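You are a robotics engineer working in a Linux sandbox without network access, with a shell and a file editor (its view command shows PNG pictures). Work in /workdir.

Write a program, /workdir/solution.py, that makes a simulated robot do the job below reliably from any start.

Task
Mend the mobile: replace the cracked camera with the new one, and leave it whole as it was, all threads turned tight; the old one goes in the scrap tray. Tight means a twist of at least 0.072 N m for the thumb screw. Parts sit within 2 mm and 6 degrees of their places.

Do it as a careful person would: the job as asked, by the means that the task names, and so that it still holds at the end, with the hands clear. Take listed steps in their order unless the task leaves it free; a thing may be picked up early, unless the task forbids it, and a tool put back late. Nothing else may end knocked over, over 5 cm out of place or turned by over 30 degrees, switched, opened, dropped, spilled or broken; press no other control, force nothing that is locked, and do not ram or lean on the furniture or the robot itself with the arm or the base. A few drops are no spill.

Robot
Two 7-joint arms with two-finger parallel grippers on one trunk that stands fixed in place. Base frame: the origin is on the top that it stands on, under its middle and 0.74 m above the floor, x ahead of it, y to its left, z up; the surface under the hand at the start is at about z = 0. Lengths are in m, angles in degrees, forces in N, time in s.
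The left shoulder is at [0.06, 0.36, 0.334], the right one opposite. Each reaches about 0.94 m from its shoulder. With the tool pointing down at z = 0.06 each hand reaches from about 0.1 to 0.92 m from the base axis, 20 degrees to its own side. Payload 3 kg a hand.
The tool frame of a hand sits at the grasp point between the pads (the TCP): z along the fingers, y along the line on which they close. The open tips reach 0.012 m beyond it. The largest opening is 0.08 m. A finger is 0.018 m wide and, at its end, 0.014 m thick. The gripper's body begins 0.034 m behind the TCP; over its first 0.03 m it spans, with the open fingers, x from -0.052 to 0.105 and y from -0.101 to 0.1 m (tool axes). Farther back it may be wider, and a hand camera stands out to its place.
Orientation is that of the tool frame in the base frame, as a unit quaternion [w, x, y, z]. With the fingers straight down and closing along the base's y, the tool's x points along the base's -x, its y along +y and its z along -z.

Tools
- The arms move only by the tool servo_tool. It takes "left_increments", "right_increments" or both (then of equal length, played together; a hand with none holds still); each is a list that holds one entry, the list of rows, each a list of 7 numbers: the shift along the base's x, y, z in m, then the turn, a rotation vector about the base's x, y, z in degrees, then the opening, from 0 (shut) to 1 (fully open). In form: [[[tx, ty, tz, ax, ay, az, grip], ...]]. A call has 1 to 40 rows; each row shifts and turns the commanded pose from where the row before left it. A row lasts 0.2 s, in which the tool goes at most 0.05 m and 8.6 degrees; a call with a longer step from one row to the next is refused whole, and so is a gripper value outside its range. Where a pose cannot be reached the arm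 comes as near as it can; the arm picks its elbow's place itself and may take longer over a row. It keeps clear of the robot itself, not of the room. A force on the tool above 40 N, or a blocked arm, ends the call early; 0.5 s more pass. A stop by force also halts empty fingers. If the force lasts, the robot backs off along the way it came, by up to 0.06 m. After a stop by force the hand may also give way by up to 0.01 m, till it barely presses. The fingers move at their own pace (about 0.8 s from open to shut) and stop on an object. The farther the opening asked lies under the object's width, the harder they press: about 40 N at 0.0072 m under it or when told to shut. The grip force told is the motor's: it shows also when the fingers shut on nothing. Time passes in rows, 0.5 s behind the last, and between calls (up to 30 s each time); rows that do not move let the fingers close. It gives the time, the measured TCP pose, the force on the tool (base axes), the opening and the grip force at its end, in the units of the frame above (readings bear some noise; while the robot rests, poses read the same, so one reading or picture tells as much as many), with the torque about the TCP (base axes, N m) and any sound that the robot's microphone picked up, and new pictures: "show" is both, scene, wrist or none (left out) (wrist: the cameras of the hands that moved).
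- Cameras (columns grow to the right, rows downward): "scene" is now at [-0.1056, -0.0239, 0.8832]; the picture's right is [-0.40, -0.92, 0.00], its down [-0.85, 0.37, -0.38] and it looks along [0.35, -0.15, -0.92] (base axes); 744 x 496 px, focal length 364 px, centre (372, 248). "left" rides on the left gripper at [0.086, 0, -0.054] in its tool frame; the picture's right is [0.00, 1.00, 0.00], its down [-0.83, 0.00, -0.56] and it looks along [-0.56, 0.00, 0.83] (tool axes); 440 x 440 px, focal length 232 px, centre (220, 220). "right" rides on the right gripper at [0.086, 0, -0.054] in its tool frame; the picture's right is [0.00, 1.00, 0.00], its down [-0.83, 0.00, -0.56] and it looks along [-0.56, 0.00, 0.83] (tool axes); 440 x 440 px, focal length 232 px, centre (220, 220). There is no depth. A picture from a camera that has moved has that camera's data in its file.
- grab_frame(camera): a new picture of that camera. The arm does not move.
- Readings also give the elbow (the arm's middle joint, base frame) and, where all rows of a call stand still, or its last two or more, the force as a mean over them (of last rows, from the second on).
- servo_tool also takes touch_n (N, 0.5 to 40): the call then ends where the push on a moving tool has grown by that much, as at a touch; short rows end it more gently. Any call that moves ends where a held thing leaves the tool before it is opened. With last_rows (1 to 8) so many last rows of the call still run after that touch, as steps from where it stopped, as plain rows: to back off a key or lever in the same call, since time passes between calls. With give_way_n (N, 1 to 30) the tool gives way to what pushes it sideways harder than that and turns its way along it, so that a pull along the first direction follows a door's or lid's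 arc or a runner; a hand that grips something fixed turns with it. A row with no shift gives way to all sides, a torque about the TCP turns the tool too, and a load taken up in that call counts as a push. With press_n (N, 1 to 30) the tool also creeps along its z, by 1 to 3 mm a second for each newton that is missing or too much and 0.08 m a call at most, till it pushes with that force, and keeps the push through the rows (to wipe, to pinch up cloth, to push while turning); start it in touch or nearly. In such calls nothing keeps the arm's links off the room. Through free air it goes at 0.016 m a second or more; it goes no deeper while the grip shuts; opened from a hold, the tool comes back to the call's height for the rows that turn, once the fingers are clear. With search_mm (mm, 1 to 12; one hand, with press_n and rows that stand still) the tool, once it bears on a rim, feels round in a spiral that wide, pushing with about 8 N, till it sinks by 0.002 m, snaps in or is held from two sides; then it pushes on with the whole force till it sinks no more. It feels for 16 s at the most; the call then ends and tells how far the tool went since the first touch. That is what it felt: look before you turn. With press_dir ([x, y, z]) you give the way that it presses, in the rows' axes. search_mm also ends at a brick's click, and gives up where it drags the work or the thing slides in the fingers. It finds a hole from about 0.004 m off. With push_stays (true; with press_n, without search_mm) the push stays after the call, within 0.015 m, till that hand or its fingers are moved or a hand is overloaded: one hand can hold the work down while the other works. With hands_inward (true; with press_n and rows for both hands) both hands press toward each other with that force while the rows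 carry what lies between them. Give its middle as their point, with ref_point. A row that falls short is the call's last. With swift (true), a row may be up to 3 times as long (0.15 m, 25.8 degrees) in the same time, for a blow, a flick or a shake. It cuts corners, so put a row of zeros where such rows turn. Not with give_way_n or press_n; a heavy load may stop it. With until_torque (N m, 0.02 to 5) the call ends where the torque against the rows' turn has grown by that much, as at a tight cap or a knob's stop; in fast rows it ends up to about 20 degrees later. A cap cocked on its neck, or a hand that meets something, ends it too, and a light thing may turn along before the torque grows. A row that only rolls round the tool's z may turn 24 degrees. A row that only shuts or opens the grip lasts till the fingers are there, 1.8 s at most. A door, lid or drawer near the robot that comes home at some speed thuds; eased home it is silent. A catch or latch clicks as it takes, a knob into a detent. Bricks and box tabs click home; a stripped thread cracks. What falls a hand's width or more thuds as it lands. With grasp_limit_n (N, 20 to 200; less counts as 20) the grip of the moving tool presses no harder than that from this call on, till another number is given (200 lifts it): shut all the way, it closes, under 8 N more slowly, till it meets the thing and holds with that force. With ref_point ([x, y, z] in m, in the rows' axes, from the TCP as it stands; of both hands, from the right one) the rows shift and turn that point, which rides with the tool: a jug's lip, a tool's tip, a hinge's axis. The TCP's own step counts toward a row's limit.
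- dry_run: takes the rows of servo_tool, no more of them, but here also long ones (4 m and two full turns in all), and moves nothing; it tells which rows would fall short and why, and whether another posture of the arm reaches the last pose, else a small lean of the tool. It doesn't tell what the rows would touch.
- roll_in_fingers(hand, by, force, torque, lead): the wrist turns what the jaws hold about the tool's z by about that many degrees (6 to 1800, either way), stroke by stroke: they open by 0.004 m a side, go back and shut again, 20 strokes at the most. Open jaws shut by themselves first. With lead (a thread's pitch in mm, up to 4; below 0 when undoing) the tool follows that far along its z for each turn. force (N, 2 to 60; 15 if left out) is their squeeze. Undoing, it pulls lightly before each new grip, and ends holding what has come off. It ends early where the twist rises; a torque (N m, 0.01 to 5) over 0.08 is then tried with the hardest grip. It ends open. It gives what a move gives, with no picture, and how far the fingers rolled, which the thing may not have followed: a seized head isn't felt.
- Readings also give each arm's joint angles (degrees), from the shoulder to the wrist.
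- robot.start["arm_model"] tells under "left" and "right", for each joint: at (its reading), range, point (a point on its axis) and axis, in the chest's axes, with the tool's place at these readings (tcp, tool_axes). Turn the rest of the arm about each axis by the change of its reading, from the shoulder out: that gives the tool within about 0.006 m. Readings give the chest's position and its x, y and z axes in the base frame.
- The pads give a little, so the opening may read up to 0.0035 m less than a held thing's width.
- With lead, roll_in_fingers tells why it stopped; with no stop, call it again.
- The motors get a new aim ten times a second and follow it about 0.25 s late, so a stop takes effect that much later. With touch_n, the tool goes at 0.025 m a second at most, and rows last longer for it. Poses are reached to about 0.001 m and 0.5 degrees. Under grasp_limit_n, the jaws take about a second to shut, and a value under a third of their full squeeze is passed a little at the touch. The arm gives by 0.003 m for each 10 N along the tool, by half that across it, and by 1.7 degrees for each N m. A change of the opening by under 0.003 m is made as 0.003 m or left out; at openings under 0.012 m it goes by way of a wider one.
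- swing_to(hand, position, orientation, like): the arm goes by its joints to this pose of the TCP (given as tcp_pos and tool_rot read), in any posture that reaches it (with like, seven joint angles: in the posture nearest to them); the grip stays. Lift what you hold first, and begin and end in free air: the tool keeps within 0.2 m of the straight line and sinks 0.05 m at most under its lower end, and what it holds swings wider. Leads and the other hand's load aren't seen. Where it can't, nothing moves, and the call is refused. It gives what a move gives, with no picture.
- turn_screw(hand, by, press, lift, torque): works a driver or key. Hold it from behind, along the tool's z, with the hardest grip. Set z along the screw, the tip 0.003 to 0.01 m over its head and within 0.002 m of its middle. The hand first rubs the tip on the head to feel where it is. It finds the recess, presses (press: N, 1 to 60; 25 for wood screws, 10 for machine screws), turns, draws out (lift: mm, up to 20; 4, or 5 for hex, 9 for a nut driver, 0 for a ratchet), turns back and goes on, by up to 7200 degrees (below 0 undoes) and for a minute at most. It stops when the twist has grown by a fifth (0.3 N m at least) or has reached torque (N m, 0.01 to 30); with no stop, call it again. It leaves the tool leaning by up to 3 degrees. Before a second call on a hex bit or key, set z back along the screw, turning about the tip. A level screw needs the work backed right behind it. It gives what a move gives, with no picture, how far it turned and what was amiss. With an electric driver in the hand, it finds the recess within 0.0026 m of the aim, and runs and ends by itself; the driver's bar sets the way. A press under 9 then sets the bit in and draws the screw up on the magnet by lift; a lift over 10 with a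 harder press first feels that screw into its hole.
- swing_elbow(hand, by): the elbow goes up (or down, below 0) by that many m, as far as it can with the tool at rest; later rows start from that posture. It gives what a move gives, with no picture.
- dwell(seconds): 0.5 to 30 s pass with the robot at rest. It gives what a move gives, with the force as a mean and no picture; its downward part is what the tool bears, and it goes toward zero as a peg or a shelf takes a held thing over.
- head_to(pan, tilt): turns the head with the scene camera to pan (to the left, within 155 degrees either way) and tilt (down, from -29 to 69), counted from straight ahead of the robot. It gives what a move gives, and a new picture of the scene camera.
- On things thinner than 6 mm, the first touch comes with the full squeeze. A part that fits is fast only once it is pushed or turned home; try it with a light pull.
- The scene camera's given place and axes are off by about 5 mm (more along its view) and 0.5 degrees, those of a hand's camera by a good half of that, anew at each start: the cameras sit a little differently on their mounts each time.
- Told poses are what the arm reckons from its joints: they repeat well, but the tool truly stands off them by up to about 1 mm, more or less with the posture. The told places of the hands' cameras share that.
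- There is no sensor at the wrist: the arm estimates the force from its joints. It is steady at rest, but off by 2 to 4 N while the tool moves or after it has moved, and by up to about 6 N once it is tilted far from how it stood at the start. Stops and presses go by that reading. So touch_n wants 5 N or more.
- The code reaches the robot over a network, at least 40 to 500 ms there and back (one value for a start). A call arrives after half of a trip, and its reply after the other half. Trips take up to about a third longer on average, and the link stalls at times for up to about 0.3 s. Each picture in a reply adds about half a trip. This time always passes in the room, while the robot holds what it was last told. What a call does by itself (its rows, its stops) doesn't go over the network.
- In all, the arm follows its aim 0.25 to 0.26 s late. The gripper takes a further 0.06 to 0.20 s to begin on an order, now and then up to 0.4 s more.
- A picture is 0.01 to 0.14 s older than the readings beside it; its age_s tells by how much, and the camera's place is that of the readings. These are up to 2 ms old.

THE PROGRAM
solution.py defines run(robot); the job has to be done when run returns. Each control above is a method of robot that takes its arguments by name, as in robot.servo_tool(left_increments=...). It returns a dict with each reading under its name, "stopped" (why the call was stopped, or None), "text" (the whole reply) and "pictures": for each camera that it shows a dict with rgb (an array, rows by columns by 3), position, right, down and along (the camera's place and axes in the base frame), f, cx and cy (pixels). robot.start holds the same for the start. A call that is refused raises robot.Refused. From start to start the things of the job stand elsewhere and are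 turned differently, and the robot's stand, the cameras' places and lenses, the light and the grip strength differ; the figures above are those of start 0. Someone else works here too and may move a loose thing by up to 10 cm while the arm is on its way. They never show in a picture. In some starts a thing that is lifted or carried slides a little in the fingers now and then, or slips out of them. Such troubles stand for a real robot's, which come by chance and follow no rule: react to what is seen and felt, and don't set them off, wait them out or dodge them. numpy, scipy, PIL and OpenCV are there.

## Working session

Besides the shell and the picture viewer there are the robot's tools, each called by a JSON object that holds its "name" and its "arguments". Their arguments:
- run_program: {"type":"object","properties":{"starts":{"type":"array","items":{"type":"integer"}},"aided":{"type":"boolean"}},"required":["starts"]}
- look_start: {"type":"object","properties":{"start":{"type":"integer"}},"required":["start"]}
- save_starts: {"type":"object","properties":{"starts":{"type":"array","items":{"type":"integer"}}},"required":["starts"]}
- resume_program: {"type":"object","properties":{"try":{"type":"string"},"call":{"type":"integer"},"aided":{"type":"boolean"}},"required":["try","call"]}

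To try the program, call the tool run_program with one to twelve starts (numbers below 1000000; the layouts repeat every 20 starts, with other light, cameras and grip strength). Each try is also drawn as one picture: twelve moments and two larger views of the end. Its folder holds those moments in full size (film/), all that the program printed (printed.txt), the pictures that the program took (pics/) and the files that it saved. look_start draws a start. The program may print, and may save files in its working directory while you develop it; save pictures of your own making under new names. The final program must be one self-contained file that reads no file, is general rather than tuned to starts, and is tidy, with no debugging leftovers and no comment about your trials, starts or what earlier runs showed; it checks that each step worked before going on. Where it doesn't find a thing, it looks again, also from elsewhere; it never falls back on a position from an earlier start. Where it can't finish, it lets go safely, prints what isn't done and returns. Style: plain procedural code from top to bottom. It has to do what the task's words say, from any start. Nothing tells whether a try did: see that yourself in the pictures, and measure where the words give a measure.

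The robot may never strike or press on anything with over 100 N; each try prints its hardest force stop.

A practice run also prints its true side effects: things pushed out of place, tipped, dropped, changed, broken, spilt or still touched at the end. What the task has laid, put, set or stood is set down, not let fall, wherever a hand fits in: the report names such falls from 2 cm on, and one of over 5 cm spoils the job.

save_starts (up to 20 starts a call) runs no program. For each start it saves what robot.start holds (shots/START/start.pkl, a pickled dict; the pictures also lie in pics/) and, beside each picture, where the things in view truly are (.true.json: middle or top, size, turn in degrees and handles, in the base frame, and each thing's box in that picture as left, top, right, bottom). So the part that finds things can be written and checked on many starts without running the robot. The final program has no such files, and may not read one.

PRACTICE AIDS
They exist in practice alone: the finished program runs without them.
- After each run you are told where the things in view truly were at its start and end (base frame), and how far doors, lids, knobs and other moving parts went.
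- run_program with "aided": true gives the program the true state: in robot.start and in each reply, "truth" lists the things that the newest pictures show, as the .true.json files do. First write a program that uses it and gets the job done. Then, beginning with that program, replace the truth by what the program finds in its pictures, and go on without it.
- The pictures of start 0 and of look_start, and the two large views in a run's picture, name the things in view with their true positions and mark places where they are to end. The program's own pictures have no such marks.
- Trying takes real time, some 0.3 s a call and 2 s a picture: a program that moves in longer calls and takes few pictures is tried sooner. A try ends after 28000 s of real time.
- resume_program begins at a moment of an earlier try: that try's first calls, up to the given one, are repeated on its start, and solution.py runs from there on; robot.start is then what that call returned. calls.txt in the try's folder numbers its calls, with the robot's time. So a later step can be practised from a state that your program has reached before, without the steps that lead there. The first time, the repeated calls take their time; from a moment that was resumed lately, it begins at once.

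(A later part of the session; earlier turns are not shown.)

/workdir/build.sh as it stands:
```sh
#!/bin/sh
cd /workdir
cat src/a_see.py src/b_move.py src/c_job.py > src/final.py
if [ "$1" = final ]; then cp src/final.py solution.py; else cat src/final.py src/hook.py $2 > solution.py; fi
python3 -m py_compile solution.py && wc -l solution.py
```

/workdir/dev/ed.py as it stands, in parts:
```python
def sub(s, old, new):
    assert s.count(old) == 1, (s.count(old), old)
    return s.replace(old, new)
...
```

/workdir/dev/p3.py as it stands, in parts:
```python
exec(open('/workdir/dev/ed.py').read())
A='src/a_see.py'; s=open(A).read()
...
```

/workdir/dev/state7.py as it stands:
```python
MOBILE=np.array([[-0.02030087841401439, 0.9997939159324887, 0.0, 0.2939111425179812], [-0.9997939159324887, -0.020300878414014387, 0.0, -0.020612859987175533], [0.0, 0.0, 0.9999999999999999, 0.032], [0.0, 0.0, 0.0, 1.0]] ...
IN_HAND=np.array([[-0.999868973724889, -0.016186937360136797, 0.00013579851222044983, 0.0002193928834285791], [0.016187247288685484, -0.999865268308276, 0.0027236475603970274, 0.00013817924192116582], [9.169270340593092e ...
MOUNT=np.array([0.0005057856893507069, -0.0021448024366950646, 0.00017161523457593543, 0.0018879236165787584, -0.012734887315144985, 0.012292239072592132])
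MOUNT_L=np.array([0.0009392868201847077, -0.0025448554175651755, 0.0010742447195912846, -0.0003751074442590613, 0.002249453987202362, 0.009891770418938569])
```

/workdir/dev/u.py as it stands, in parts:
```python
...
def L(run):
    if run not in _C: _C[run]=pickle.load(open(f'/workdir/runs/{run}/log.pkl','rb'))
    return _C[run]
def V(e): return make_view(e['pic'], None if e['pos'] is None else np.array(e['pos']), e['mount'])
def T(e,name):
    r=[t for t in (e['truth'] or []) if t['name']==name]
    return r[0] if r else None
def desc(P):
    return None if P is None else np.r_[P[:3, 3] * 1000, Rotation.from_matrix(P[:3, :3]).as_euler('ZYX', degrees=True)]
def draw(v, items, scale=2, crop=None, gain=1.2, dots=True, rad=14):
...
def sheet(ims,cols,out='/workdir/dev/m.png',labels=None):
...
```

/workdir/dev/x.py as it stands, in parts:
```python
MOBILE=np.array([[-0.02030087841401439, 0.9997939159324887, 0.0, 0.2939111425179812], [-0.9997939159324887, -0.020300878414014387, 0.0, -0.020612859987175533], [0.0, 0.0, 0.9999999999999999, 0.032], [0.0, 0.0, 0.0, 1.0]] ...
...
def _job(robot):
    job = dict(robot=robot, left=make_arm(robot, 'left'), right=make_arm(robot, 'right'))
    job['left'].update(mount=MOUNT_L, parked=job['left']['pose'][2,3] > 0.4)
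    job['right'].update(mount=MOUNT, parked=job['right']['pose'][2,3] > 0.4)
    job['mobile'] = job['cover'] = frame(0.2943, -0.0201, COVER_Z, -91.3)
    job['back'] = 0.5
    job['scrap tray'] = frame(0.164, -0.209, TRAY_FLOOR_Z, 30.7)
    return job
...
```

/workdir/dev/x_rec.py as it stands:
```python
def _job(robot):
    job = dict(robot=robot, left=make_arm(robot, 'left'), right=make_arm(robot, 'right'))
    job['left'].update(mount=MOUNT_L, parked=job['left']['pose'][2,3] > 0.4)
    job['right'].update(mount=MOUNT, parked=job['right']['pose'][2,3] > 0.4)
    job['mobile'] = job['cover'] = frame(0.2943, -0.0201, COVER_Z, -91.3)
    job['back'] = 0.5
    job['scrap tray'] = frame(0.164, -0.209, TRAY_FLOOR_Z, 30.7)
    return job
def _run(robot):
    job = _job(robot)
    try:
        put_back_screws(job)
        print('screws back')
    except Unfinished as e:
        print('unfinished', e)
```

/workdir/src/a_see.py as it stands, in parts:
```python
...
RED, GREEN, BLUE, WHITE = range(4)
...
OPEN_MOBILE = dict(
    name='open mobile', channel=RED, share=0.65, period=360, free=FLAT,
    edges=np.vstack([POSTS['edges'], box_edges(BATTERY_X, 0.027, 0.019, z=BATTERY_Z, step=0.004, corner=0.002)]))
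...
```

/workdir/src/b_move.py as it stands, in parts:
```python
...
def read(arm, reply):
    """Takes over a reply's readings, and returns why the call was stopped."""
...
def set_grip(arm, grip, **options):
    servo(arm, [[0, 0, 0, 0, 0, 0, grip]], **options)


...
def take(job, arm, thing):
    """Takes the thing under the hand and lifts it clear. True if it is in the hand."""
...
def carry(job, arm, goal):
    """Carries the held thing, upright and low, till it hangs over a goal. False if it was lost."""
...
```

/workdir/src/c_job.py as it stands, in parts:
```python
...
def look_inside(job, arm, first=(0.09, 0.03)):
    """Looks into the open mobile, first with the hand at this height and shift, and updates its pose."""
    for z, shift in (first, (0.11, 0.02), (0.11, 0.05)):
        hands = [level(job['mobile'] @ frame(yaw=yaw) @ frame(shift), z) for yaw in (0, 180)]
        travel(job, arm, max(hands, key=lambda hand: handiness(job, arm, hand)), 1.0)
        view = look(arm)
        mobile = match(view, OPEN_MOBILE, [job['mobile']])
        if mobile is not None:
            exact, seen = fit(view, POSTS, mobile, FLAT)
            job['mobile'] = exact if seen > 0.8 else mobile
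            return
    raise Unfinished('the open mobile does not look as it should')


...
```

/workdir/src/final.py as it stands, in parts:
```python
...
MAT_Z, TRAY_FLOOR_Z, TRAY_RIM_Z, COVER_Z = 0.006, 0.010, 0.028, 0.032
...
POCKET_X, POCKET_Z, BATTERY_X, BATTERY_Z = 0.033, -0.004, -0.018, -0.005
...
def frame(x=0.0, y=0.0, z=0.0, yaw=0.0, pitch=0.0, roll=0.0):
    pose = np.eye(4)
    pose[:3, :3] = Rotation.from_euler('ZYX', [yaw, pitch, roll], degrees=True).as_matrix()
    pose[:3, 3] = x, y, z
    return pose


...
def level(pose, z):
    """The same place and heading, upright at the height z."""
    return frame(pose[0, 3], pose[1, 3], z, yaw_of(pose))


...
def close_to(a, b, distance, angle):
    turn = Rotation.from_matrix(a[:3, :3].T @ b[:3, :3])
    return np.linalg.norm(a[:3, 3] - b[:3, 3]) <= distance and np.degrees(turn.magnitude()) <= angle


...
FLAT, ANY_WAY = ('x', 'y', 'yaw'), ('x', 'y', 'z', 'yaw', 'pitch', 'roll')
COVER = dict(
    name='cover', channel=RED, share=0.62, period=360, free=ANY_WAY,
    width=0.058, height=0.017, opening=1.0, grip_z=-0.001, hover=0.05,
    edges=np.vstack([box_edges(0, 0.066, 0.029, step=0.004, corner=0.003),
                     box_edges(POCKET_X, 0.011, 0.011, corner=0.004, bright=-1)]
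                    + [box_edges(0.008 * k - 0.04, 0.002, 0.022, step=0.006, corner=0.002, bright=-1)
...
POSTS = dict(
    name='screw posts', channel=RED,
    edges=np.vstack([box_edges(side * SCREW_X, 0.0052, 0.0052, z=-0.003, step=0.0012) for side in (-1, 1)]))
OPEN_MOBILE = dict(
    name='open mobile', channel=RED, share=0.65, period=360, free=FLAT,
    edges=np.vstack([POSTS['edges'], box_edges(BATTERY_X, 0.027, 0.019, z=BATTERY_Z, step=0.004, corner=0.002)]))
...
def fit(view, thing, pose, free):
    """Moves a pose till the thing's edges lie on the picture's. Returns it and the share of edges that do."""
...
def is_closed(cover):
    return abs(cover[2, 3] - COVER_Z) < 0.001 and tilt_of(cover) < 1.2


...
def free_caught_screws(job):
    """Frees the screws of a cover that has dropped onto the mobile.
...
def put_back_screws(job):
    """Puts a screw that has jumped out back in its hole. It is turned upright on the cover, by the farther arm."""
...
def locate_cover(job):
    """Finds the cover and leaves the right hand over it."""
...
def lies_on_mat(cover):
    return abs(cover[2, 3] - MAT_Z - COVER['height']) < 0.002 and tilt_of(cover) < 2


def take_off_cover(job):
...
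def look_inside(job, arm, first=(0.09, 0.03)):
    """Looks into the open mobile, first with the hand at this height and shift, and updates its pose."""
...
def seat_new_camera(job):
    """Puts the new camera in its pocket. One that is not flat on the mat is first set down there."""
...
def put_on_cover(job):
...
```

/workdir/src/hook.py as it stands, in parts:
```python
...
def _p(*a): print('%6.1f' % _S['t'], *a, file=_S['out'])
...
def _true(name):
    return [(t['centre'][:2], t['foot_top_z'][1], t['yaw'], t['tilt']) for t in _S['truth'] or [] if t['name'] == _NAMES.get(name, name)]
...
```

View /workdir/dev/m.png

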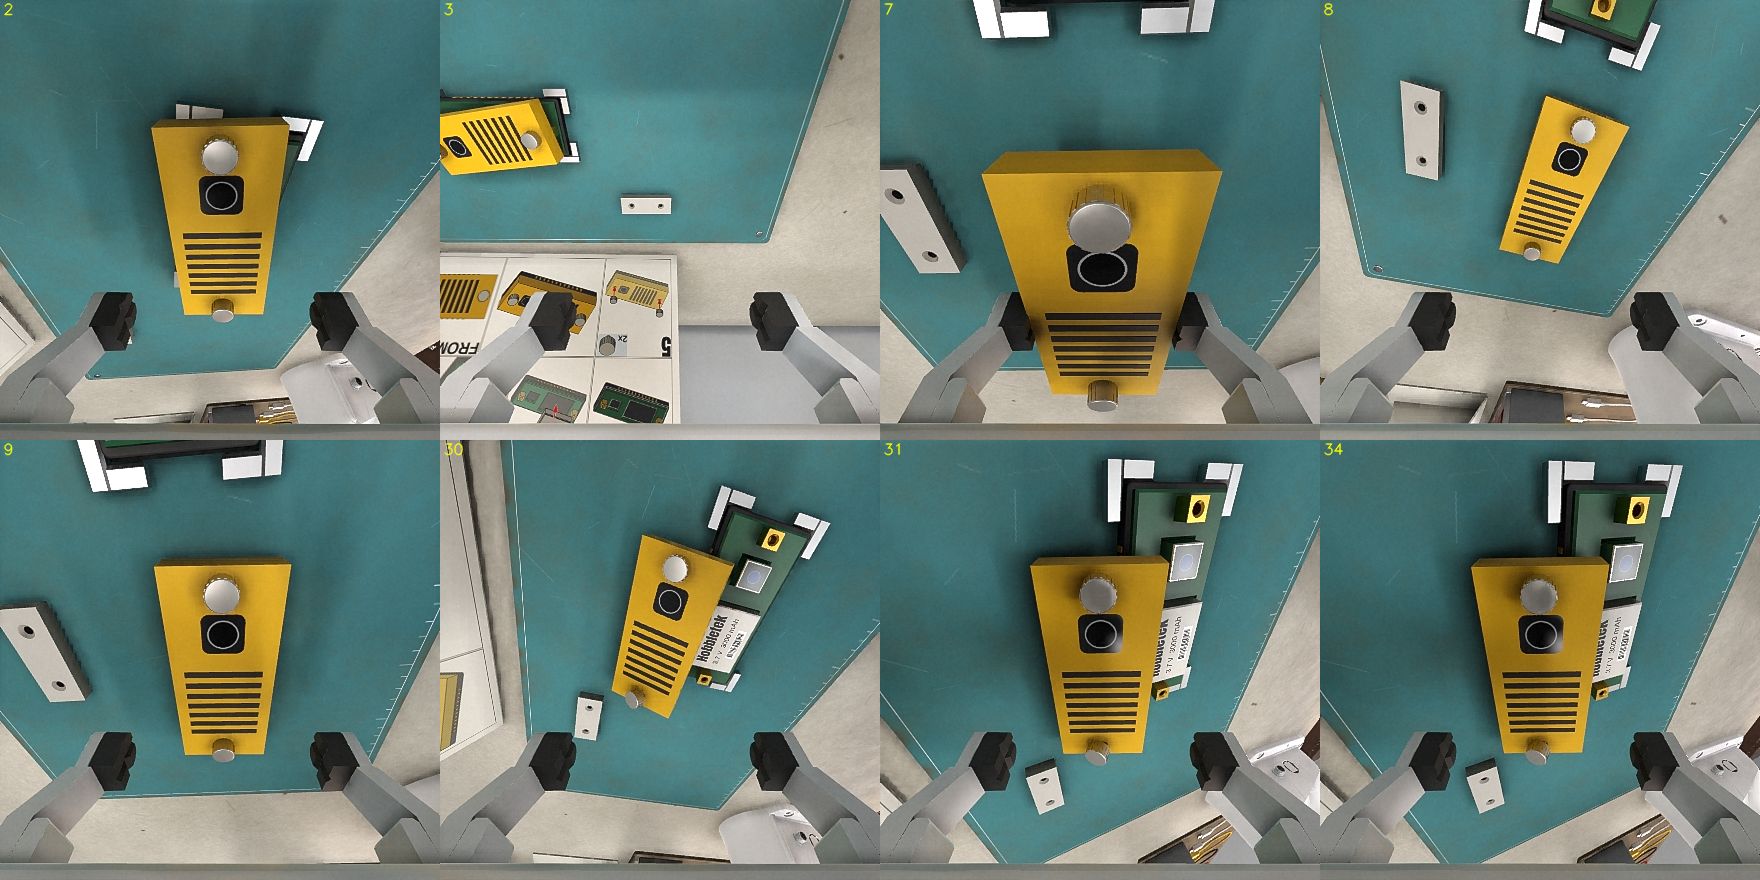

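```bash
cd /workdir && cat > dev/x_cov2.py <<'E'
def _run(robot):
    job = _job(robot)
    arm = job['right']
    job['mobile'] = MOBILE
    job['new camera'] = MOBILE @ frame(POCKET_X, 0, POCKET_Z)
    job['cracked camera'] = frame(0.164, -0.209, 0.023)
    job['cover'] = frame(0.344, 0.0077, 0.0329, -90.8, -0.4, -21.7)
    try:
        take_off_cover(job)
        _p('OFF', _true('cover'), _true('thumb screw'))
        look_inside(job, arm)
        locate_cover(job)
        take(job, arm, COVER)
        carry(job, arm, job['mobile'])
        set_grip(arm, 0.76); arm['load'] = None
        set_grip(arm, 0)
        job['cover'] = arm['pose'] @ arm['in_hand']
        locate_cover(job)
        _p('DROPPED', _true('cover'), _true('thumb screw'))
        if not (is_closed(job['cover']) and close_to(job['cover'], job['mobile'], 0.003, 3)):
            if not lies_on_mat(job['cover']):
                free_caught_screws(job)
                take_off_cover(job)
            seat_new_camera(job)
            put_on_cover(job)
        else:
            job['mobile'] = job['cover'] = level(job['cover'], COVER_Z)
        put_back_screws(job)
        _p('CLOSED', _true('cover'), _true('thumb screw'))
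        print('done')
    except Unfinished as e:
        print('unfinished', e)
E
cat dev/state7.py dev/x_rec.py dev/x_cov2.py > dev/x.py && ./build.sh hook dev/x.py; sed -n '374,380p' runs/045_start7/calls.txt
```

```text
1373 solution.py
374 557.5 s servo_tool
375 558.5 s dwell
376 558.5 s grab_frame
377 560.9 s servo_tool
378 564.3 s swing_to
379 565.1 s servo_tool
380 566.1 s dwell
```

{"name": "resume_program", "arguments": {"try": "045_start7", "call": 377, "aided": true}}

```text
start 7: the program ran to its end; ended at 810 s after 161 calls; force stops 0; side effects: none; picture: runs/046_start7/film.png
truly, at the start (base frame, m): new camera middle [0.192, -0.084, 0.013], turned -132.0 degrees; yellow back cover middle [0.295, -0.02, 0.023], turned -90.0 degrees; scrap top [0.165, -0.209, 0.01], turned 30.0 degrees; rugged mobile leaflet middle [0.578, -0.037, 0.133], turned -91.0 degrees; teal work mat middle [0.31, -0.02, 0.008], turned -90.0 degrees; rugged mobile middle [0.295, -0.02, 0.018], turned -90.0 degrees
truly, at the end (base frame, m): yellow back cover middle [0.295, -0.021, 0.024], turned -90.0 degrees; thumb screw middle [0.295, 0.035, 0.037], turned -56.0 degrees; thumb screw middle [0.296, -0.076, 0.037], turned -165.0 degrees; cracked camera middle [0.164, -0.209, 0.017], turned -119.0 degrees; scrap top [0.165, -0.209, 0.01], turned 30.0 degrees; rugged mobile middle [0.295, -0.021, 0.018], turned -90.0 degrees; teal work mat middle [0.31, -0.02, 0.008], turned -90.0 degrees; scrap tray middle [0.165, -0.209, 0.017], turned 30.0 degrees; rugged mobile leaflet middle [0.578, -0.037, 0.133], turned -91.0 degrees
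done
```

```bash
cd /workdir && grep -v "^ *[0-9.]*   #" runs/046_start7/trace.txt | grep -v "= inspect\|= check_load (True\|spot seek<locate" | cut -c1-200; grep '!!' runs/046_start7/trace.txt | cut -c1-200
```

```text
 569.0 = free_spot [290.1 159.5 23.0 | -91.2 0.0 0.0]
 577.3 v2 find_near inspect<locate_cover<take_off_cover cover [348.3 9.1 29.6 | -86.6 -0.3 -13.1] 1.00 true [([0.347, 0.009], 0.036, -86.0, 13)]
 586.5 v3 find_near check_load<take<take_off_cover cover [347.5 8.7 61.2 | -86.9 -0.3 -12.9] 0.90 true [([0.346, 0.009], 0.068, -86.0, 13)]
 592.0 v4 find_near check_load<carry<set_down cover [290.6 159.6 55.7 | -91.6 2.1 -0.5] 0.95 true [([0.291, 0.16], 0.058, -91.0, 2)]
 596.0 v5 find_near check_load<carry<set_down cover [290.5 159.4 57.0 | -91.3 0.1 0.4] 0.95 true [([0.291, 0.159], 0.057, -90.0, 0)]
 603.6 = release cover at [290.6 160.1 23.1 | -90.8 0.1 0.2]
 606.1 = set_down (True, '[290.1 159.5 23.0 | -91.2 0.0 0.0]')
 613.1 v7 find_near inspect<locate_cover<take_off_cover cover [290.4 160.2 23.1 | -90.9 -0.1 -0.1] 1.00 true [([0.291, 0.16], 0.023, -90.0, 0)]
 613.1 OFF [([0.291, 0.16], 0.023, -90.0, 0)] [([0.381, 0.067], 0.024, 103.0, 90), ([0.291, 0.105], 0.032, -165.0, 0)]
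 616.6 v8 match look_inside open mobile [294.3 -20.7 32.0 | -91.6 0.0 0.0] 0.97 true [([0.295, -0.021], 0.029, -91.0, 0)]
 616.6 = look_inside [294.2 -20.5 32.0 | -91.6 0.0 0.0]
 623.7 v10 find_near inspect<locate_cover cover [290.2 160.0 23.1 | -90.9 -0.1 0.2] 1.00 true [([0.291, 0.16], 0.023, -90.0, 0)]
 633.5 v11 find_near check_load<take cover [290.5 159.7 57.2 | -90.9 0.1 0.2] 0.88 true [([0.291, 0.16], 0.057, -90.0, 0)]
 639.3 v12 find_near check_load<carry cover [294.0 -20.2 57.1 | -91.4 0.2 -0.3] 0.93 true [([0.294, -0.02], 0.058, -90.0, 0)]
 650.9 v14 find_near inspect<locate_cover cover [294.6 -20.4 32.2 | -91.6 0.0 0.1] 0.97 true [([0.295, -0.02], 0.032, -91.0, 0)]
 650.9 DROPPED [([0.295, -0.02], 0.032, -91.0, 0)] [([0.294, -0.076], 0.045, -166.0, 0)]
 656.0 v15 find_near look_at_screw<put_back_screws cover [293.5 -20.3 32.4 | -91.6 -0.1 -0.1] 0.94 true [([0.295, -0.02], 0.032, -91.0, 0)]
 661.0 v16 find_near look_at_screw<put_back_screws cover [293.6 -20.4 32.3 | -91.6 -0.1 0.1] 0.88 true [([0.295, -0.02], 0.032, -91.0, 0)]
 661.0 = look_at_screw (None, [([0.381, 0.067], 0.024, 103.0, 90), ([0.294, -0.076], 0.045, -166.0, 0)])
 668.0 = spot_screw ([17, 18], (-90, '[385.0 65.6 21.0 | -170.0 0.0 0.0]'), [([0.381, 0.067], 0.024, 103.0, 90), ([0.294, -0.076], 0.045, -166.0, 0)])
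 681.9 = spot_screw ([19, 20], (-90, '[384.1 67.4 21.0 | -170.0 0.0 0.0]'), [([0.381, 0.067], 0.024, 103.0, 90)])
 710.9 = set_down (True, '[293.6 -20.4 47.0 | 58.4 0.0 0.0]')
 718.7 v21 find_near look_at_screw<put_back_screws cover [293.8 -20.5 32.2 | -91.5 -0.1 -0.1] 0.91 true [([0.295, -0.02], 0.032, -91.0, 0)]
 723.8 v22 find_near look_at_screw<put_back_screws cover [293.6 -20.5 32.2 | -91.6 -0.1 -0.1] 0.85 true [([0.295, -0.02], 0.032, -91.0, 0)]
 723.8 = look_at_screw (None, [([0.295, -0.016], 0.05, -31.0, 90), ([0.294, -0.076], 0.045, -166.0, 0)])
 731.1 = spot_screw ([23, 24], (-90, '[292.8 -19.6 47.0 | 60.0 0.0 0.0]'), [([0.295, -0.016], 0.05, -31.0, 90), ([0.294, -0.076], 0.045, -166.0, 0)])
 754.9 = set_down (True, '[293.6 -20.5 47.0 | 88.4 0.0 0.0]')
 758.9 v25 find_near look_at_screw<put_back_screws cover [293.8 -20.4 32.3 | -91.5 -0.1 -0.1] 0.89 true [([0.295, -0.02], 0.032, -91.0, 0)]
 764.0 v26 find_near look_at_screw<put_back_screws cover [293.7 -20.4 32.3 | -91.6 -0.1 0.0] 0.84 true [([0.295, -0.02], 0.032, -91.0, 0)]
 764.0 = look_at_screw (None, [([0.294, -0.017], 0.05, -2.0, 90), ([0.294, -0.076], 0.045, -166.0, 0)])
 771.0 = spot_screw ([27, 28], (-90, '[292.9 -21.5 47.0 | 90.0 0.0 0.0]'), [([0.294, -0.017], 0.05, -2.0, 90), ([0.294, -0.076], 0.045, -166.0, 0)])
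 785.0 = take_leaning ('[292.9 -21.5 32.0 | 90.0 0.0 0.0]', '[291.8 -25.6 47.1 | 90.1 -32.0 -0.2]', 0.0139)
 790.0 v29 find_near stand_in_hole<put_back_screws cover [294.8 -20.3 32.0 | -91.0 0.1 0.8] 0.93 true [([0.295, -0.02], 0.032, -91.0, 0)]
 790.0 v29 match stand_in_hole<put_back_screws thumb screw [295.0 34.9 55.6 | 88.1 -0.2 0.2] 0.75 true [([0.295, 0.035], 0.056, -47.0, 0), ([0.294, -0.076], 0.045, -166.0, 0)]
 796.3 = line_up ('[295.8 35.2 52.0 | 89.0 0.0 0.0]', '[295.9 35.1 51.3 | 88.9 0.2 -0.3]', '[-4.5 0.3 -6.5 | -0.0 -58.0 0.0]')
 807.0 v30 find_near look_at_screw<put_back_screws cover [293.8 -20.9 32.4 | -90.5 -0.1 -0.1] 0.93 true [([0.295, -0.021], 0.032, -90.0, 0)]
 807.0 = look_at_screw ('12.9', [([0.295, 0.035], 0.045, -56.0, 0), ([0.296, -0.076], 0.045, -165.0, 0)])
 810.3 v31 find_near look_at_screw<put_back_screws cover [295.8 -20.9 31.8 | -90.5 -0.1 -0.2] 0.92 true [([0.295, -0.021], 0.032, -90.0, 0)]
 810.3 = look_at_screw ('12.8', [([0.295, 0.035], 0.045, -56.0, 0), ([0.296, -0.076], 0.045, -165.0, 0)])
 810.3 CLOSED [([0.295, -0.021], 0.032, -90.0, 0)] [([0.295, 0.035], 0.045, -56.0, 0), ([0.296, -0.076], 0.045, -165.0, 0)]
 603.6   #28 move<set_down<take_off_cover r [0.2908, 0.1603, 0.0263] w 0.0574 F [1.3, 0.4, -0.9] J [64, 35, 2, 120, -4, 28, -21] !! stopped in row 25 (right hand): the force on the tool changed by as 
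 708.8   #97 move<set_down<lay_out_screw r [0.2936, -0.0192, 0.0476] w 0.0139 F [1.5, 0.8, 0.4] J [20, 20, 28, 150, -36, 15, -157] !! stopped in row 11 (right hand): the force on the tool changed by a
 752.8   #122 move<set_down<lay_out_screw r [0.2933, -0.0212, 0.0454] w 0.0142 F [0.7, 0.6, 0.0] J [46, 17, 7, 152, -11, 11, -25] !! stopped in row 12 (right hand): the force on the tool changed by as
 783.5   #139 move<take_leaning<stand_in_hole r [0.2919, -0.0256, 0.0471] w 0.0277 F [1.1, 0.9, 0.8] J [-13, 44, 57, 162, 16, -28, -76] !! stopped in row 9 (right hand): the force on the tool changed 
```

```bash
cd /workdir && ./build.sh && rm -rf src_v046 && cp -r src src_v046
```

```text
1322 solution.py
```

{"name": "run_program", "arguments": {"starts": [51,40,42,53], "aided": true}}

```text
start 51: the program ran to its end; ended at 671 s after 274 calls; force stops 0; side effects: none; picture: runs/047_start51/film.png
truly, at the start (base frame, m): new camera middle [0.24, 0.124, 0.013], turned 154.0 degrees; yellow back cover middle [0.295, 0.08, 0.023], turned -90.0 degrees; scrap top [0.261, -0.162, 0.01], turned 136.0 degrees; rugged mobile leaflet middle [0.582, 0.065, 0.133], turned -88.0 degrees; scrap tray middle [0.261, -0.162, 0.017], turned 136.0 degrees; rugged mobile middle [0.295, 0.08, 0.018], turned -90.0 degrees; teal work mat middle [0.31, 0.08, 0.008], turned -90.0 degrees
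truly, at the end (base frame, m): thick phone battery middle [0.295, 0.098, 0.021], turned -91.0 degrees; new camera middle [0.295, 0.047, 0.022], turned 89.0 degrees; yellow back cover middle [0.295, 0.08, 0.023], turned -91.0 degrees; cracked camera middle [0.263, -0.162, 0.017], turned -119.0 degrees; scrap top [0.261, -0.162, 0.01], turned 136.0 degrees
The mobile is mended.

start 40: the program ran to its end; ended at 632 s after 283 calls; force stops 0; side effects: none; picture: runs/047_start40/film.png
truly, at the start (base frame, m): new camera middle [0.192, 0.036, 0.013], turned -38.0 degrees; yellow back cover middle [0.295, -0.02, 0.023], turned -90.0 degrees; thumb screw middle [0.295, 0.036, 0.032], turned -90.0 degrees; thumb screw middle [0.295, -0.075, 0.032], turned -90.0 degrees; scrap top [0.253, -0.256, 0.01], turned 31.0 degrees; rugged mobile leaflet middle [0.58, -0.008, 0.133], turned -90.0 degrees; scrap tray middle [0.253, -0.256, 0.017], turned 31.0 degrees; teal work mat middle [0.31, -0.02, 0.008], turned -90.0 degrees; rugged mobile middle [0.295, -0.02, 0.018], turned -90.0 degrees
truly, at the end (base frame, m): thick phone battery middle [0.295, -0.002, 0.021], turned -91.0 degrees; new camera middle [0.295, -0.053, 0.022], turned -1.0 degrees; yellow back cover middle [0.295, -0.02, 0.023], turned -91.0 degrees; thumb screw middle [0.296, 0.036, 0.032], turned 112.0 degrees; thumb screw middle [0.294, -0.075, 0.032], turned 114.0 degrees; cracked camera middle [0.252, -0.258, 0.017], turned -119.0 degrees; scrap top [0.253, -0.256, 0.01], turned 31.0 degrees
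The mobile is mended.

start 42: the program ran to its end; ended at 617 s after 289 calls; force stops 0; side effects: none; picture: runs/047_start42/film.png
truly, at the start (base frame, m): new camera middle [0.271, -0.042, 0.013], turned -91.0 degrees; yellow back cover middle [0.345, -0.02, 0.023], turned -90.0 degrees; scrap top [0.303, -0.154, 0.01], turned -82.0 degrees; rugged mobile leaflet middle [0.634, -0.018, 0.133], turned -91.0 degrees; scrap tray middle [0.303, -0.154, 0.017], turned -82.0 degrees; teal work mat middle [0.36, -0.02, 0.008], turned -90.0 degrees; rugged mobile middle [0.345, -0.02, 0.018], turned -90.0 degrees
truly, at the end (base frame, m): thick phone battery middle [0.346, -0.001, 0.021], turned -91.0 degrees; new camera middle [0.345, -0.052, 0.022], turned -91.0 degrees; yellow back cover middle [0.345, -0.019, 0.023], turned -91.0 degrees; thumb screw middle [0.344, -0.075, 0.032], turned 58.0 degrees; cracked camera middle [0.301, -0.156, 0.017], turned -142.0 degrees; scrap top [0.303, -0.154, 0.01], turned -82.0 degrees
The mobile is mended.

start 53: the program ran to its end; ended at 642 s after 286 calls; force stops 0; side effects: none; picture: runs/047_start53/film.png
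truly, at the start (base frame, m): new camera middle [0.255, -0.166, 0.013], turned -139.0 degrees; yellow back cover middle [0.295, 0.08, 0.023], turned -90.0 degrees; thumb screw middle [0.295, 0.025, 0.032], turned -90.0 degrees; scrap top [0.375, -0.14, 0.01], turned -90.0 degrees; scrap tray middle [0.375, -0.14, 0.017], turned -90.0 degrees; rugged mobile leaflet middle [0.584, 0.063, 0.133], turned -89.0 degrees
truly, at the end (base frame, m): thick phone battery middle [0.295, 0.099, 0.021], turned -91.0 degrees; new camera middle [0.295, 0.047, 0.022], turned -90.0 degrees; yellow back cover middle [0.295, 0.08, 0.023], turned -91.0 degrees; cracked camera middle [0.376, -0.14, 0.017], turned -29.0 degrees; scrap top [0.375, -0.14, 0.01], turned -90.0 degrees
The mobile is mended.
```

```bash
cd /workdir && cat > dev/sum.sh <<'E'
#!/bin/sh
# short digest of runs
for d in "$@"; do echo "=== $d"; grep -v "^ *[0-9.]*   #" $d/trace.txt | grep -E "= calibrate|= look_at_screw|= comes_free False|check_load \(False|inspect \(False|set_down \(False|release cover|= spot_screw| None [01]|shows_tray \(np.False|free_spot" | cut -c1-170; grep '!!' $d/trace.txt | grep -v "set_down" | sed 's/J \[[^]]*\]//' | cut -c1-210; done
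E
chmod +x dev/sum.sh; dev/sum.sh runs/047_*
```

```text
=== runs/047_start40
  29.8 = calibrate (array([ 1.7,  2.9, -7.3]), array([-0.05, -0.02, -0.07]), '[295.1 -19.9 32.0 | -90.1 0.0 0.0]')
  56.9 = calibrate (array([ 1.6, -3.3, -2.7]), array([-0.31,  0.18, -0.1 ]), '[295.0 -20.0 32.0 | -90.1 0.0 0.0]')
  65.6 = look_at_screw ('8.6', [([0.295, 0.036], 0.041, -90.0, 0), ([0.295, -0.075], 0.041, -90.0, 0)])
 136.4 = look_at_screw ('8.3', [([0.295, 0.036], 0.045, 111.0, 0), ([0.296, -0.075], 0.041, -90.0, 0)])
 209.3 = free_spot [295.5 149.7 23.0 | -89.5 0.0 0.0]
 242.1 = release cover at [295.8 150.3 22.8 | -89.5 0.1 -0.2]
 318.6 = check_load (False, '[-0.2 0.0 -3.8 | 0.0 0.0 0.0]')
 365.9 v35 match look_inside<put_on_cover open mobile None 0.60 true [([0.295, -0.019], 0.029, -89.0, 0)]
 402.4 = release cover at [295.0 -19.4 40.6 | -89.4 0.0 0.2]
 417.2 = look_at_screw ('12.6', [([0.294, 0.036], 0.045, 112.0, 0), ([0.296, -0.075], 0.045, 119.0, 0)])
 421.0 = look_at_screw ('12.8', [([0.294, 0.036], 0.045, 112.0, 0), ([0.296, -0.075], 0.045, 119.0, 0)])
 424.5 = look_at_screw ('12.6', [([0.294, 0.036], 0.045, 112.0, 0), ([0.296, -0.075], 0.045, 119.0, 0)])
 517.6 = look_at_screw ('8.2', [([0.296, 0.035], 0.045, 110.0, 0), ([0.294, -0.076], 0.041, 114.0, 0)])
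 521.2 = look_at_screw ('12.6', [([0.296, 0.035], 0.045, 110.0, 0), ([0.294, -0.076], 0.041, 114.0, 0)])
 626.0 = look_at_screw ('8.3', [([0.296, 0.036], 0.041, 112.0, 0), ([0.294, -0.075], 0.041, 114.0, 0)])
 317.4   #160 move<take<seat_new_camera l [0.1923, 0.0371, 0.0568] w 0.0029 F [1.1, 0.5, -1.5]  !! stopped in row 7 (left hand): the held thing left the tool; the commanded pose is now the measured one
 508.4   #256 tighten<do_up_screws r [0.2946, -0.0762, 0.0448] w 0.0237 F [2.7, 1.4, 0.6]  !! the twist at the wrist rose to the torque asked for >> fingers rolled: 88.0 strokes: 4
 616.8   #276 tighten<do_up_screws r [0.2954, 0.0356, 0.0459] w 0.024 F [0.7, -0.1, 0.5]  !! the twist at the wrist rose to the torque asked for >> fingers rolled: 148.0 strokes: 6
=== runs/047_start42
  29.3 = calibrate (array([-1.5, -0.2, -0. ]), array([-0.2 , -0.17,  0.02]), '[345.0 -19.9 32.0 | -89.9 0.0 0.0]')
  57.8 = calibrate (array([-0.7, -0.9,  2.6]), array([ 0.14,  0.44, -0.17]), '[345.1 -19.8 32.0 | -89.6 0.0 0.0]')
  66.7 = look_at_screw ('8.5', [([0.345, 0.036], 0.041, -90.0, 0), ([0.345, -0.075], 0.041, -90.0, 0)])
 138.8 = look_at_screw ('8.2', [([0.345, 0.036], 0.045, 108.0, 0), ([0.344, -0.075], 0.041, -90.0, 0)])
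 211.3 = free_spot [344.7 150.9 23.0 | -90.1 0.0 0.0]
 244.4 = release cover at [344.9 151.1 23.0 | -89.8 -0.1 -0.1]
 407.3 = release cover at [344.4 -18.7 39.8 | -89.8 0.1 -0.0]
 422.7 = look_at_screw ('13.0', [([0.344, 0.036], 0.045, 108.0, 0), ([0.344, -0.075], 0.045, 63.0, 0)])
 427.5 = look_at_screw ('12.1', [([0.344, 0.036], 0.045, 108.0, 0), ([0.344, -0.075], 0.045, 63.0, 0)])
 431.9 = look_at_screw ('12.4', [([0.344, 0.036], 0.045, 108.0, 0), ([0.344, -0.075], 0.045, 63.0, 0)])
 515.1 = look_at_screw ('8.5', [([0.346, 0.036], 0.045, 107.0, 0), ([0.344, -0.075], 0.041, 58.0, 0)])
 519.0 = look_at_screw ('12.8', [([0.346, 0.036], 0.045, 107.0, 0), ([0.344, -0.075], 0.041, 58.0, 0)])
 611.2 = look_at_screw ('8.8', [([0.346, 0.036], 0.041, 103.0, 0), ([0.344, -0.075], 0.041, 58.0, 0)])
 507.0   #262 tighten<do_up_screws r [0.3452, -0.0746, 0.0455] w 0.0243 F [-1.3, -0.7, 0.9]  !! the twist at the wrist rose to the torque asked for >> fingers rolled: 64.0 strokes: 3
 602.5   #282 tighten<do_up_screws r [0.3465, 0.0363, 0.0453] w 0.0237 F [-0.4, 0.6, 1.1]  !! the twist at the wrist rose to the torque asked for >> fingers rolled: 64.0 strokes: 4
=== runs/047_start51
  32.4 = calibrate (array([ 0.2, -0.4, -0.5]), array([-0.01, -0.39, -0.19]), '[295.1 80.0 32.0 | -90.0 0.0 0.0]')
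  64.7 = calibrate (array([-2.7,  0.4, -3.9]), array([ 0.14,  0.38, -0.18]), '[295.0 80.1 32.0 | -89.5 0.0 0.0]')
  74.3 = look_at_screw ('8.3', [([0.295, 0.136], 0.041, -90.0, 0), ([0.295, 0.025], 0.041, -90.0, 0)])
 148.6 = look_at_screw ('8.6', [([0.295, 0.136], 0.045, 87.0, 0), ([0.296, 0.025], 0.041, -89.0, 0)])
 227.0 = free_spot [294.5 250.5 23.0 | -88.9 0.0 0.0]
 264.6 = release cover at [295.1 250.7 23.0 | -88.7 0.1 -0.2]
 441.7 = release cover at [294.7 80.2 40.2 | -89.1 -0.2 0.1]
 459.1 = look_at_screw ('12.6', [([0.294, 0.136], 0.045, 86.0, 0), ([0.295, 0.025], 0.045, 95.0, 0)])
 463.8 = look_at_screw ('12.9', [([0.294, 0.136], 0.045, 86.0, 0), ([0.295, 0.025], 0.045, 95.0, 0)])
 468.1 = look_at_screw ('12.9', [([0.294, 0.136], 0.045, 86.0, 0), ([0.295, 0.025], 0.045, 95.0, 0)])
 567.5 = look_at_screw ('8.3', [([0.296, 0.136], 0.045, 85.0, 0), ([0.296, 0.025], 0.041, 90.0, 0)])
 572.3 = look_at_screw ('12.5', [([0.296, 0.136], 0.045, 85.0, 0), ([0.296, 0.025], 0.041, 90.0, 0)])
 664.0 = look_at_screw ('8.1', [([0.295, 0.135], 0.041, 82.0, 0), ([0.294, 0.024], 0.041, 90.0, 0)])
 362.1   #165 move<take<seat_new_camera r [0.2394, 0.1251, 0.025] w 0.0286 F [-0.7, 1.1, 0.5]  !! stopped in row 5 (right hand): the force on the tool changed by as much as was asked; the commanded pose now lie
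 559.3   #247 tighten<do_up_screws r [0.2955, 0.0238, 0.0457] w 0.0234 F [0.1, 0.6, 0.9]  !! the twist at the wrist rose to the torque asked for >> fingers rolled: 314.0 strokes: 4
 652.6   #267 tighten<do_up_screws r [0.2955, 0.1358, 0.0451] w 0.0242 F [1.3, 0.5, 0.7]  !! the twist at the wrist rose to the torque asked for >> fingers rolled: 53.0 strokes: 2
=== runs/047_start53
  29.9 = calibrate (array([-1.4, -3.7,  6.9]), array([-0.15,  0.04, -0.47]), '[295.0 80.6 32.0 | -89.3 0.0 0.0]')
  59.5 = calibrate (array([ 0.8, -2. ,  2.3]), array([ 0.09, -0.02,  0.03]), '[295.4 80.1 32.0 | -90.0 0.0 0.0]')
  68.6 = look_at_screw ('8.6', [([0.295, 0.136], 0.041, -90.0, 0), ([0.295, 0.025], 0.041, -90.0, 0)])
 140.1 = look_at_screw ('8.5', [([0.295, 0.135], 0.045, 82.0, 0), ([0.296, 0.024], 0.041, -89.0, 0)])
 215.6 = free_spot [295.6 249.8 23.0 | -89.6 0.0 0.0]
 250.3 = release cover at [296.0 250.4 23.1 | -89.9 0.2 0.1]
 427.0 = release cover at [295.6 80.5 40.3 | -89.7 -0.0 0.1]
 442.9 = look_at_screw ('12.5', [([0.294, 0.136], 0.045, 81.0, 0), ([0.296, 0.025], 0.045, 96.0, 0)])
 447.2 = look_at_screw ('12.3', [([0.294, 0.136], 0.045, 81.0, 0), ([0.296, 0.025], 0.045, 96.0, 0)])
 451.0 = look_at_screw ('12.2', [([0.294, 0.136], 0.045, 81.0, 0), ([0.296, 0.025], 0.045, 96.0, 0)])
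 536.8 = look_at_screw ('8.3', [([0.296, 0.136], 0.045, 80.0, 0), ([0.295, 0.025], 0.041, 93.0, 0)])
 541.2 = look_at_screw ('12.5', [([0.296, 0.136], 0.045, 80.0, 0), ([0.295, 0.025], 0.041, 93.0, 0)])
 635.2 = look_at_screw ('8.4', [([0.295, 0.136], 0.041, 76.0, 0), ([0.294, 0.025], 0.041, 93.0, 0)])
 528.9   #259 tighten<do_up_screws r [0.2954, 0.0246, 0.045] w 0.0242 F [-0.6, -0.8, 1.7]  !! the twist at the wrist rose to the torque asked for >> fingers rolled: 78.0 strokes: 3
 626.1   #279 tighten<do_up_screws r [0.2962, 0.1361, 0.0449] w 0.0239 F [-0.3, -1.2, 0.4]  !! the twist at the wrist rose to the torque asked for >> fingers rolled: 64.0 strokes: 4
```

```bash
cd /workdir && grep -h "look_inside<put_on" runs/04[257]_*/trace.txt | grep -v "  #" | cut -c1-170; python3 - <<'E'
exec(open('/workdir/dev/u.py').read())
ims=[]
for run in ('047_start40','047_start42','047_start51','047_start53'):
    Lg=L(run)
    i=[i for i,e in enumerate(Lg) if 'look_inside' in e['tag'] and e['H'][2,3]<0.05][0]
    e=Lg[i]; v=V(e); t=T(e,'rugged mobile'); P=frame(*t['centre'][:2],COVER_Z,t['yaw'])
    p,s=fit(v,OPEN_MOBILE,P,FLAT); q,s2=fit(v,POSTS,p,FLAT)
    print(run,i,desc(p),round(s,2),desc(q),round(s2,2))
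    ims.append(draw(v,[(OPEN_MOBILE,q)],scale=2)[:760,220:660])
sheet(ims,4)
E
```

```text
 356.9 v38 match look_inside<put_on_cover open mobile [295.0 81.0 32.0 | -89.3 0.0 0.0] 0.72 true [([0.295, 0.081], 0.029, -89.0, 0)]
 431.8 v13 match look_inside<put_on_cover open mobile [294.3 -20.7 32.0 | -91.2 0.0 0.0] 0.88 true [([0.295, -0.021], 0.029, -90.0, 0)]
 365.9 v35 match look_inside<put_on_cover open mobile None 0.60 true [([0.295, -0.019], 0.029, -89.0, 0)]
 369.3 v36 match look_inside<put_on_cover open mobile [294.8 -19.6 32.0 | -89.3 0.0 0.0] 0.93 true [([0.295, -0.019], 0.029, -89.0, 0)]
 349.5 v32 match look_inside<put_on_cover open mobile [344.4 -18.9 32.0 | -89.7 0.0 0.0] 0.77 true [([0.344, -0.019], 0.029, -90.0, 0)]
 397.0 v33 match look_inside<put_on_cover open mobile [294.6 80.4 32.0 | -89.1 0.0 0.0] 0.69 true [([0.295, 0.08], 0.029, -89.0, 0)]
 370.7 v32 match look_inside<put_on_cover open mobile [295.6 80.6 32.0 | -89.4 0.0 0.0] 0.80 true [([0.295, 0.08], 0.029, -89.0, 0)]
047_start40 35 [295.09 -19.56  32.   -89.33   0.     0.  ] 0.6 [295.19 -19.49  32.   -89.26   0.     0.  ] 0.81
047_start42 32 [344.37 -18.89  32.   -89.66   0.     0.  ] 0.77 [344.37 -18.85  32.   -89.66   0.     0.  ] 0.93
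047_start51 33 [294.61  80.39  32.   -89.11   0.     0.  ] 0.69 [294.62  80.25  32.   -89.11   0.     0.  ] 0.9
047_start53 32 [295.56  80.6   32.   -89.39   0.     0.  ] 0.8 [295.59  80.6   32.   -89.4    0.     0.  ] 0.92
```

View /workdir/dev/m.png

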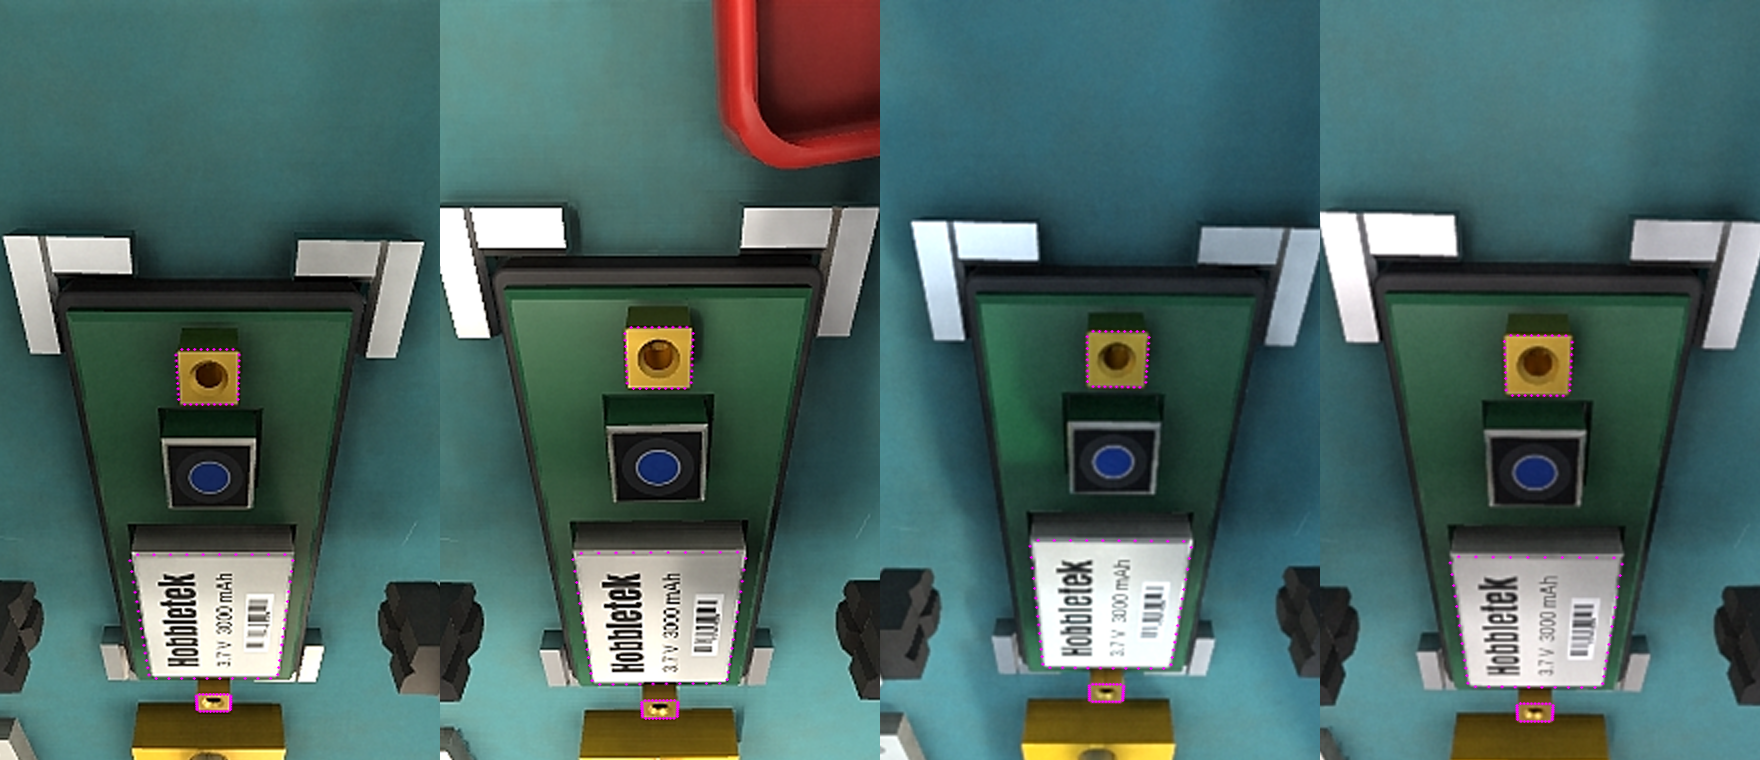

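```bash
cd /workdir && python3 - <<'E'
exec(open('dev/ed.py').read())
s=open('src/a_see.py').read()
s=sub(s,"name='open mobile', channel=RED, share=0.65,","name='open mobile', channel=RED, share=0.52,")
open('src/a_see.py','w').write(s)
s=open('src/c_job.py').read()
s=sub(s,"exact if seen > 0.8 else mobile","exact if seen > 0.7 else mobile")
open('src/c_job.py','w').write(s)
E
./build.sh
```

```text
1322 solution.py
```

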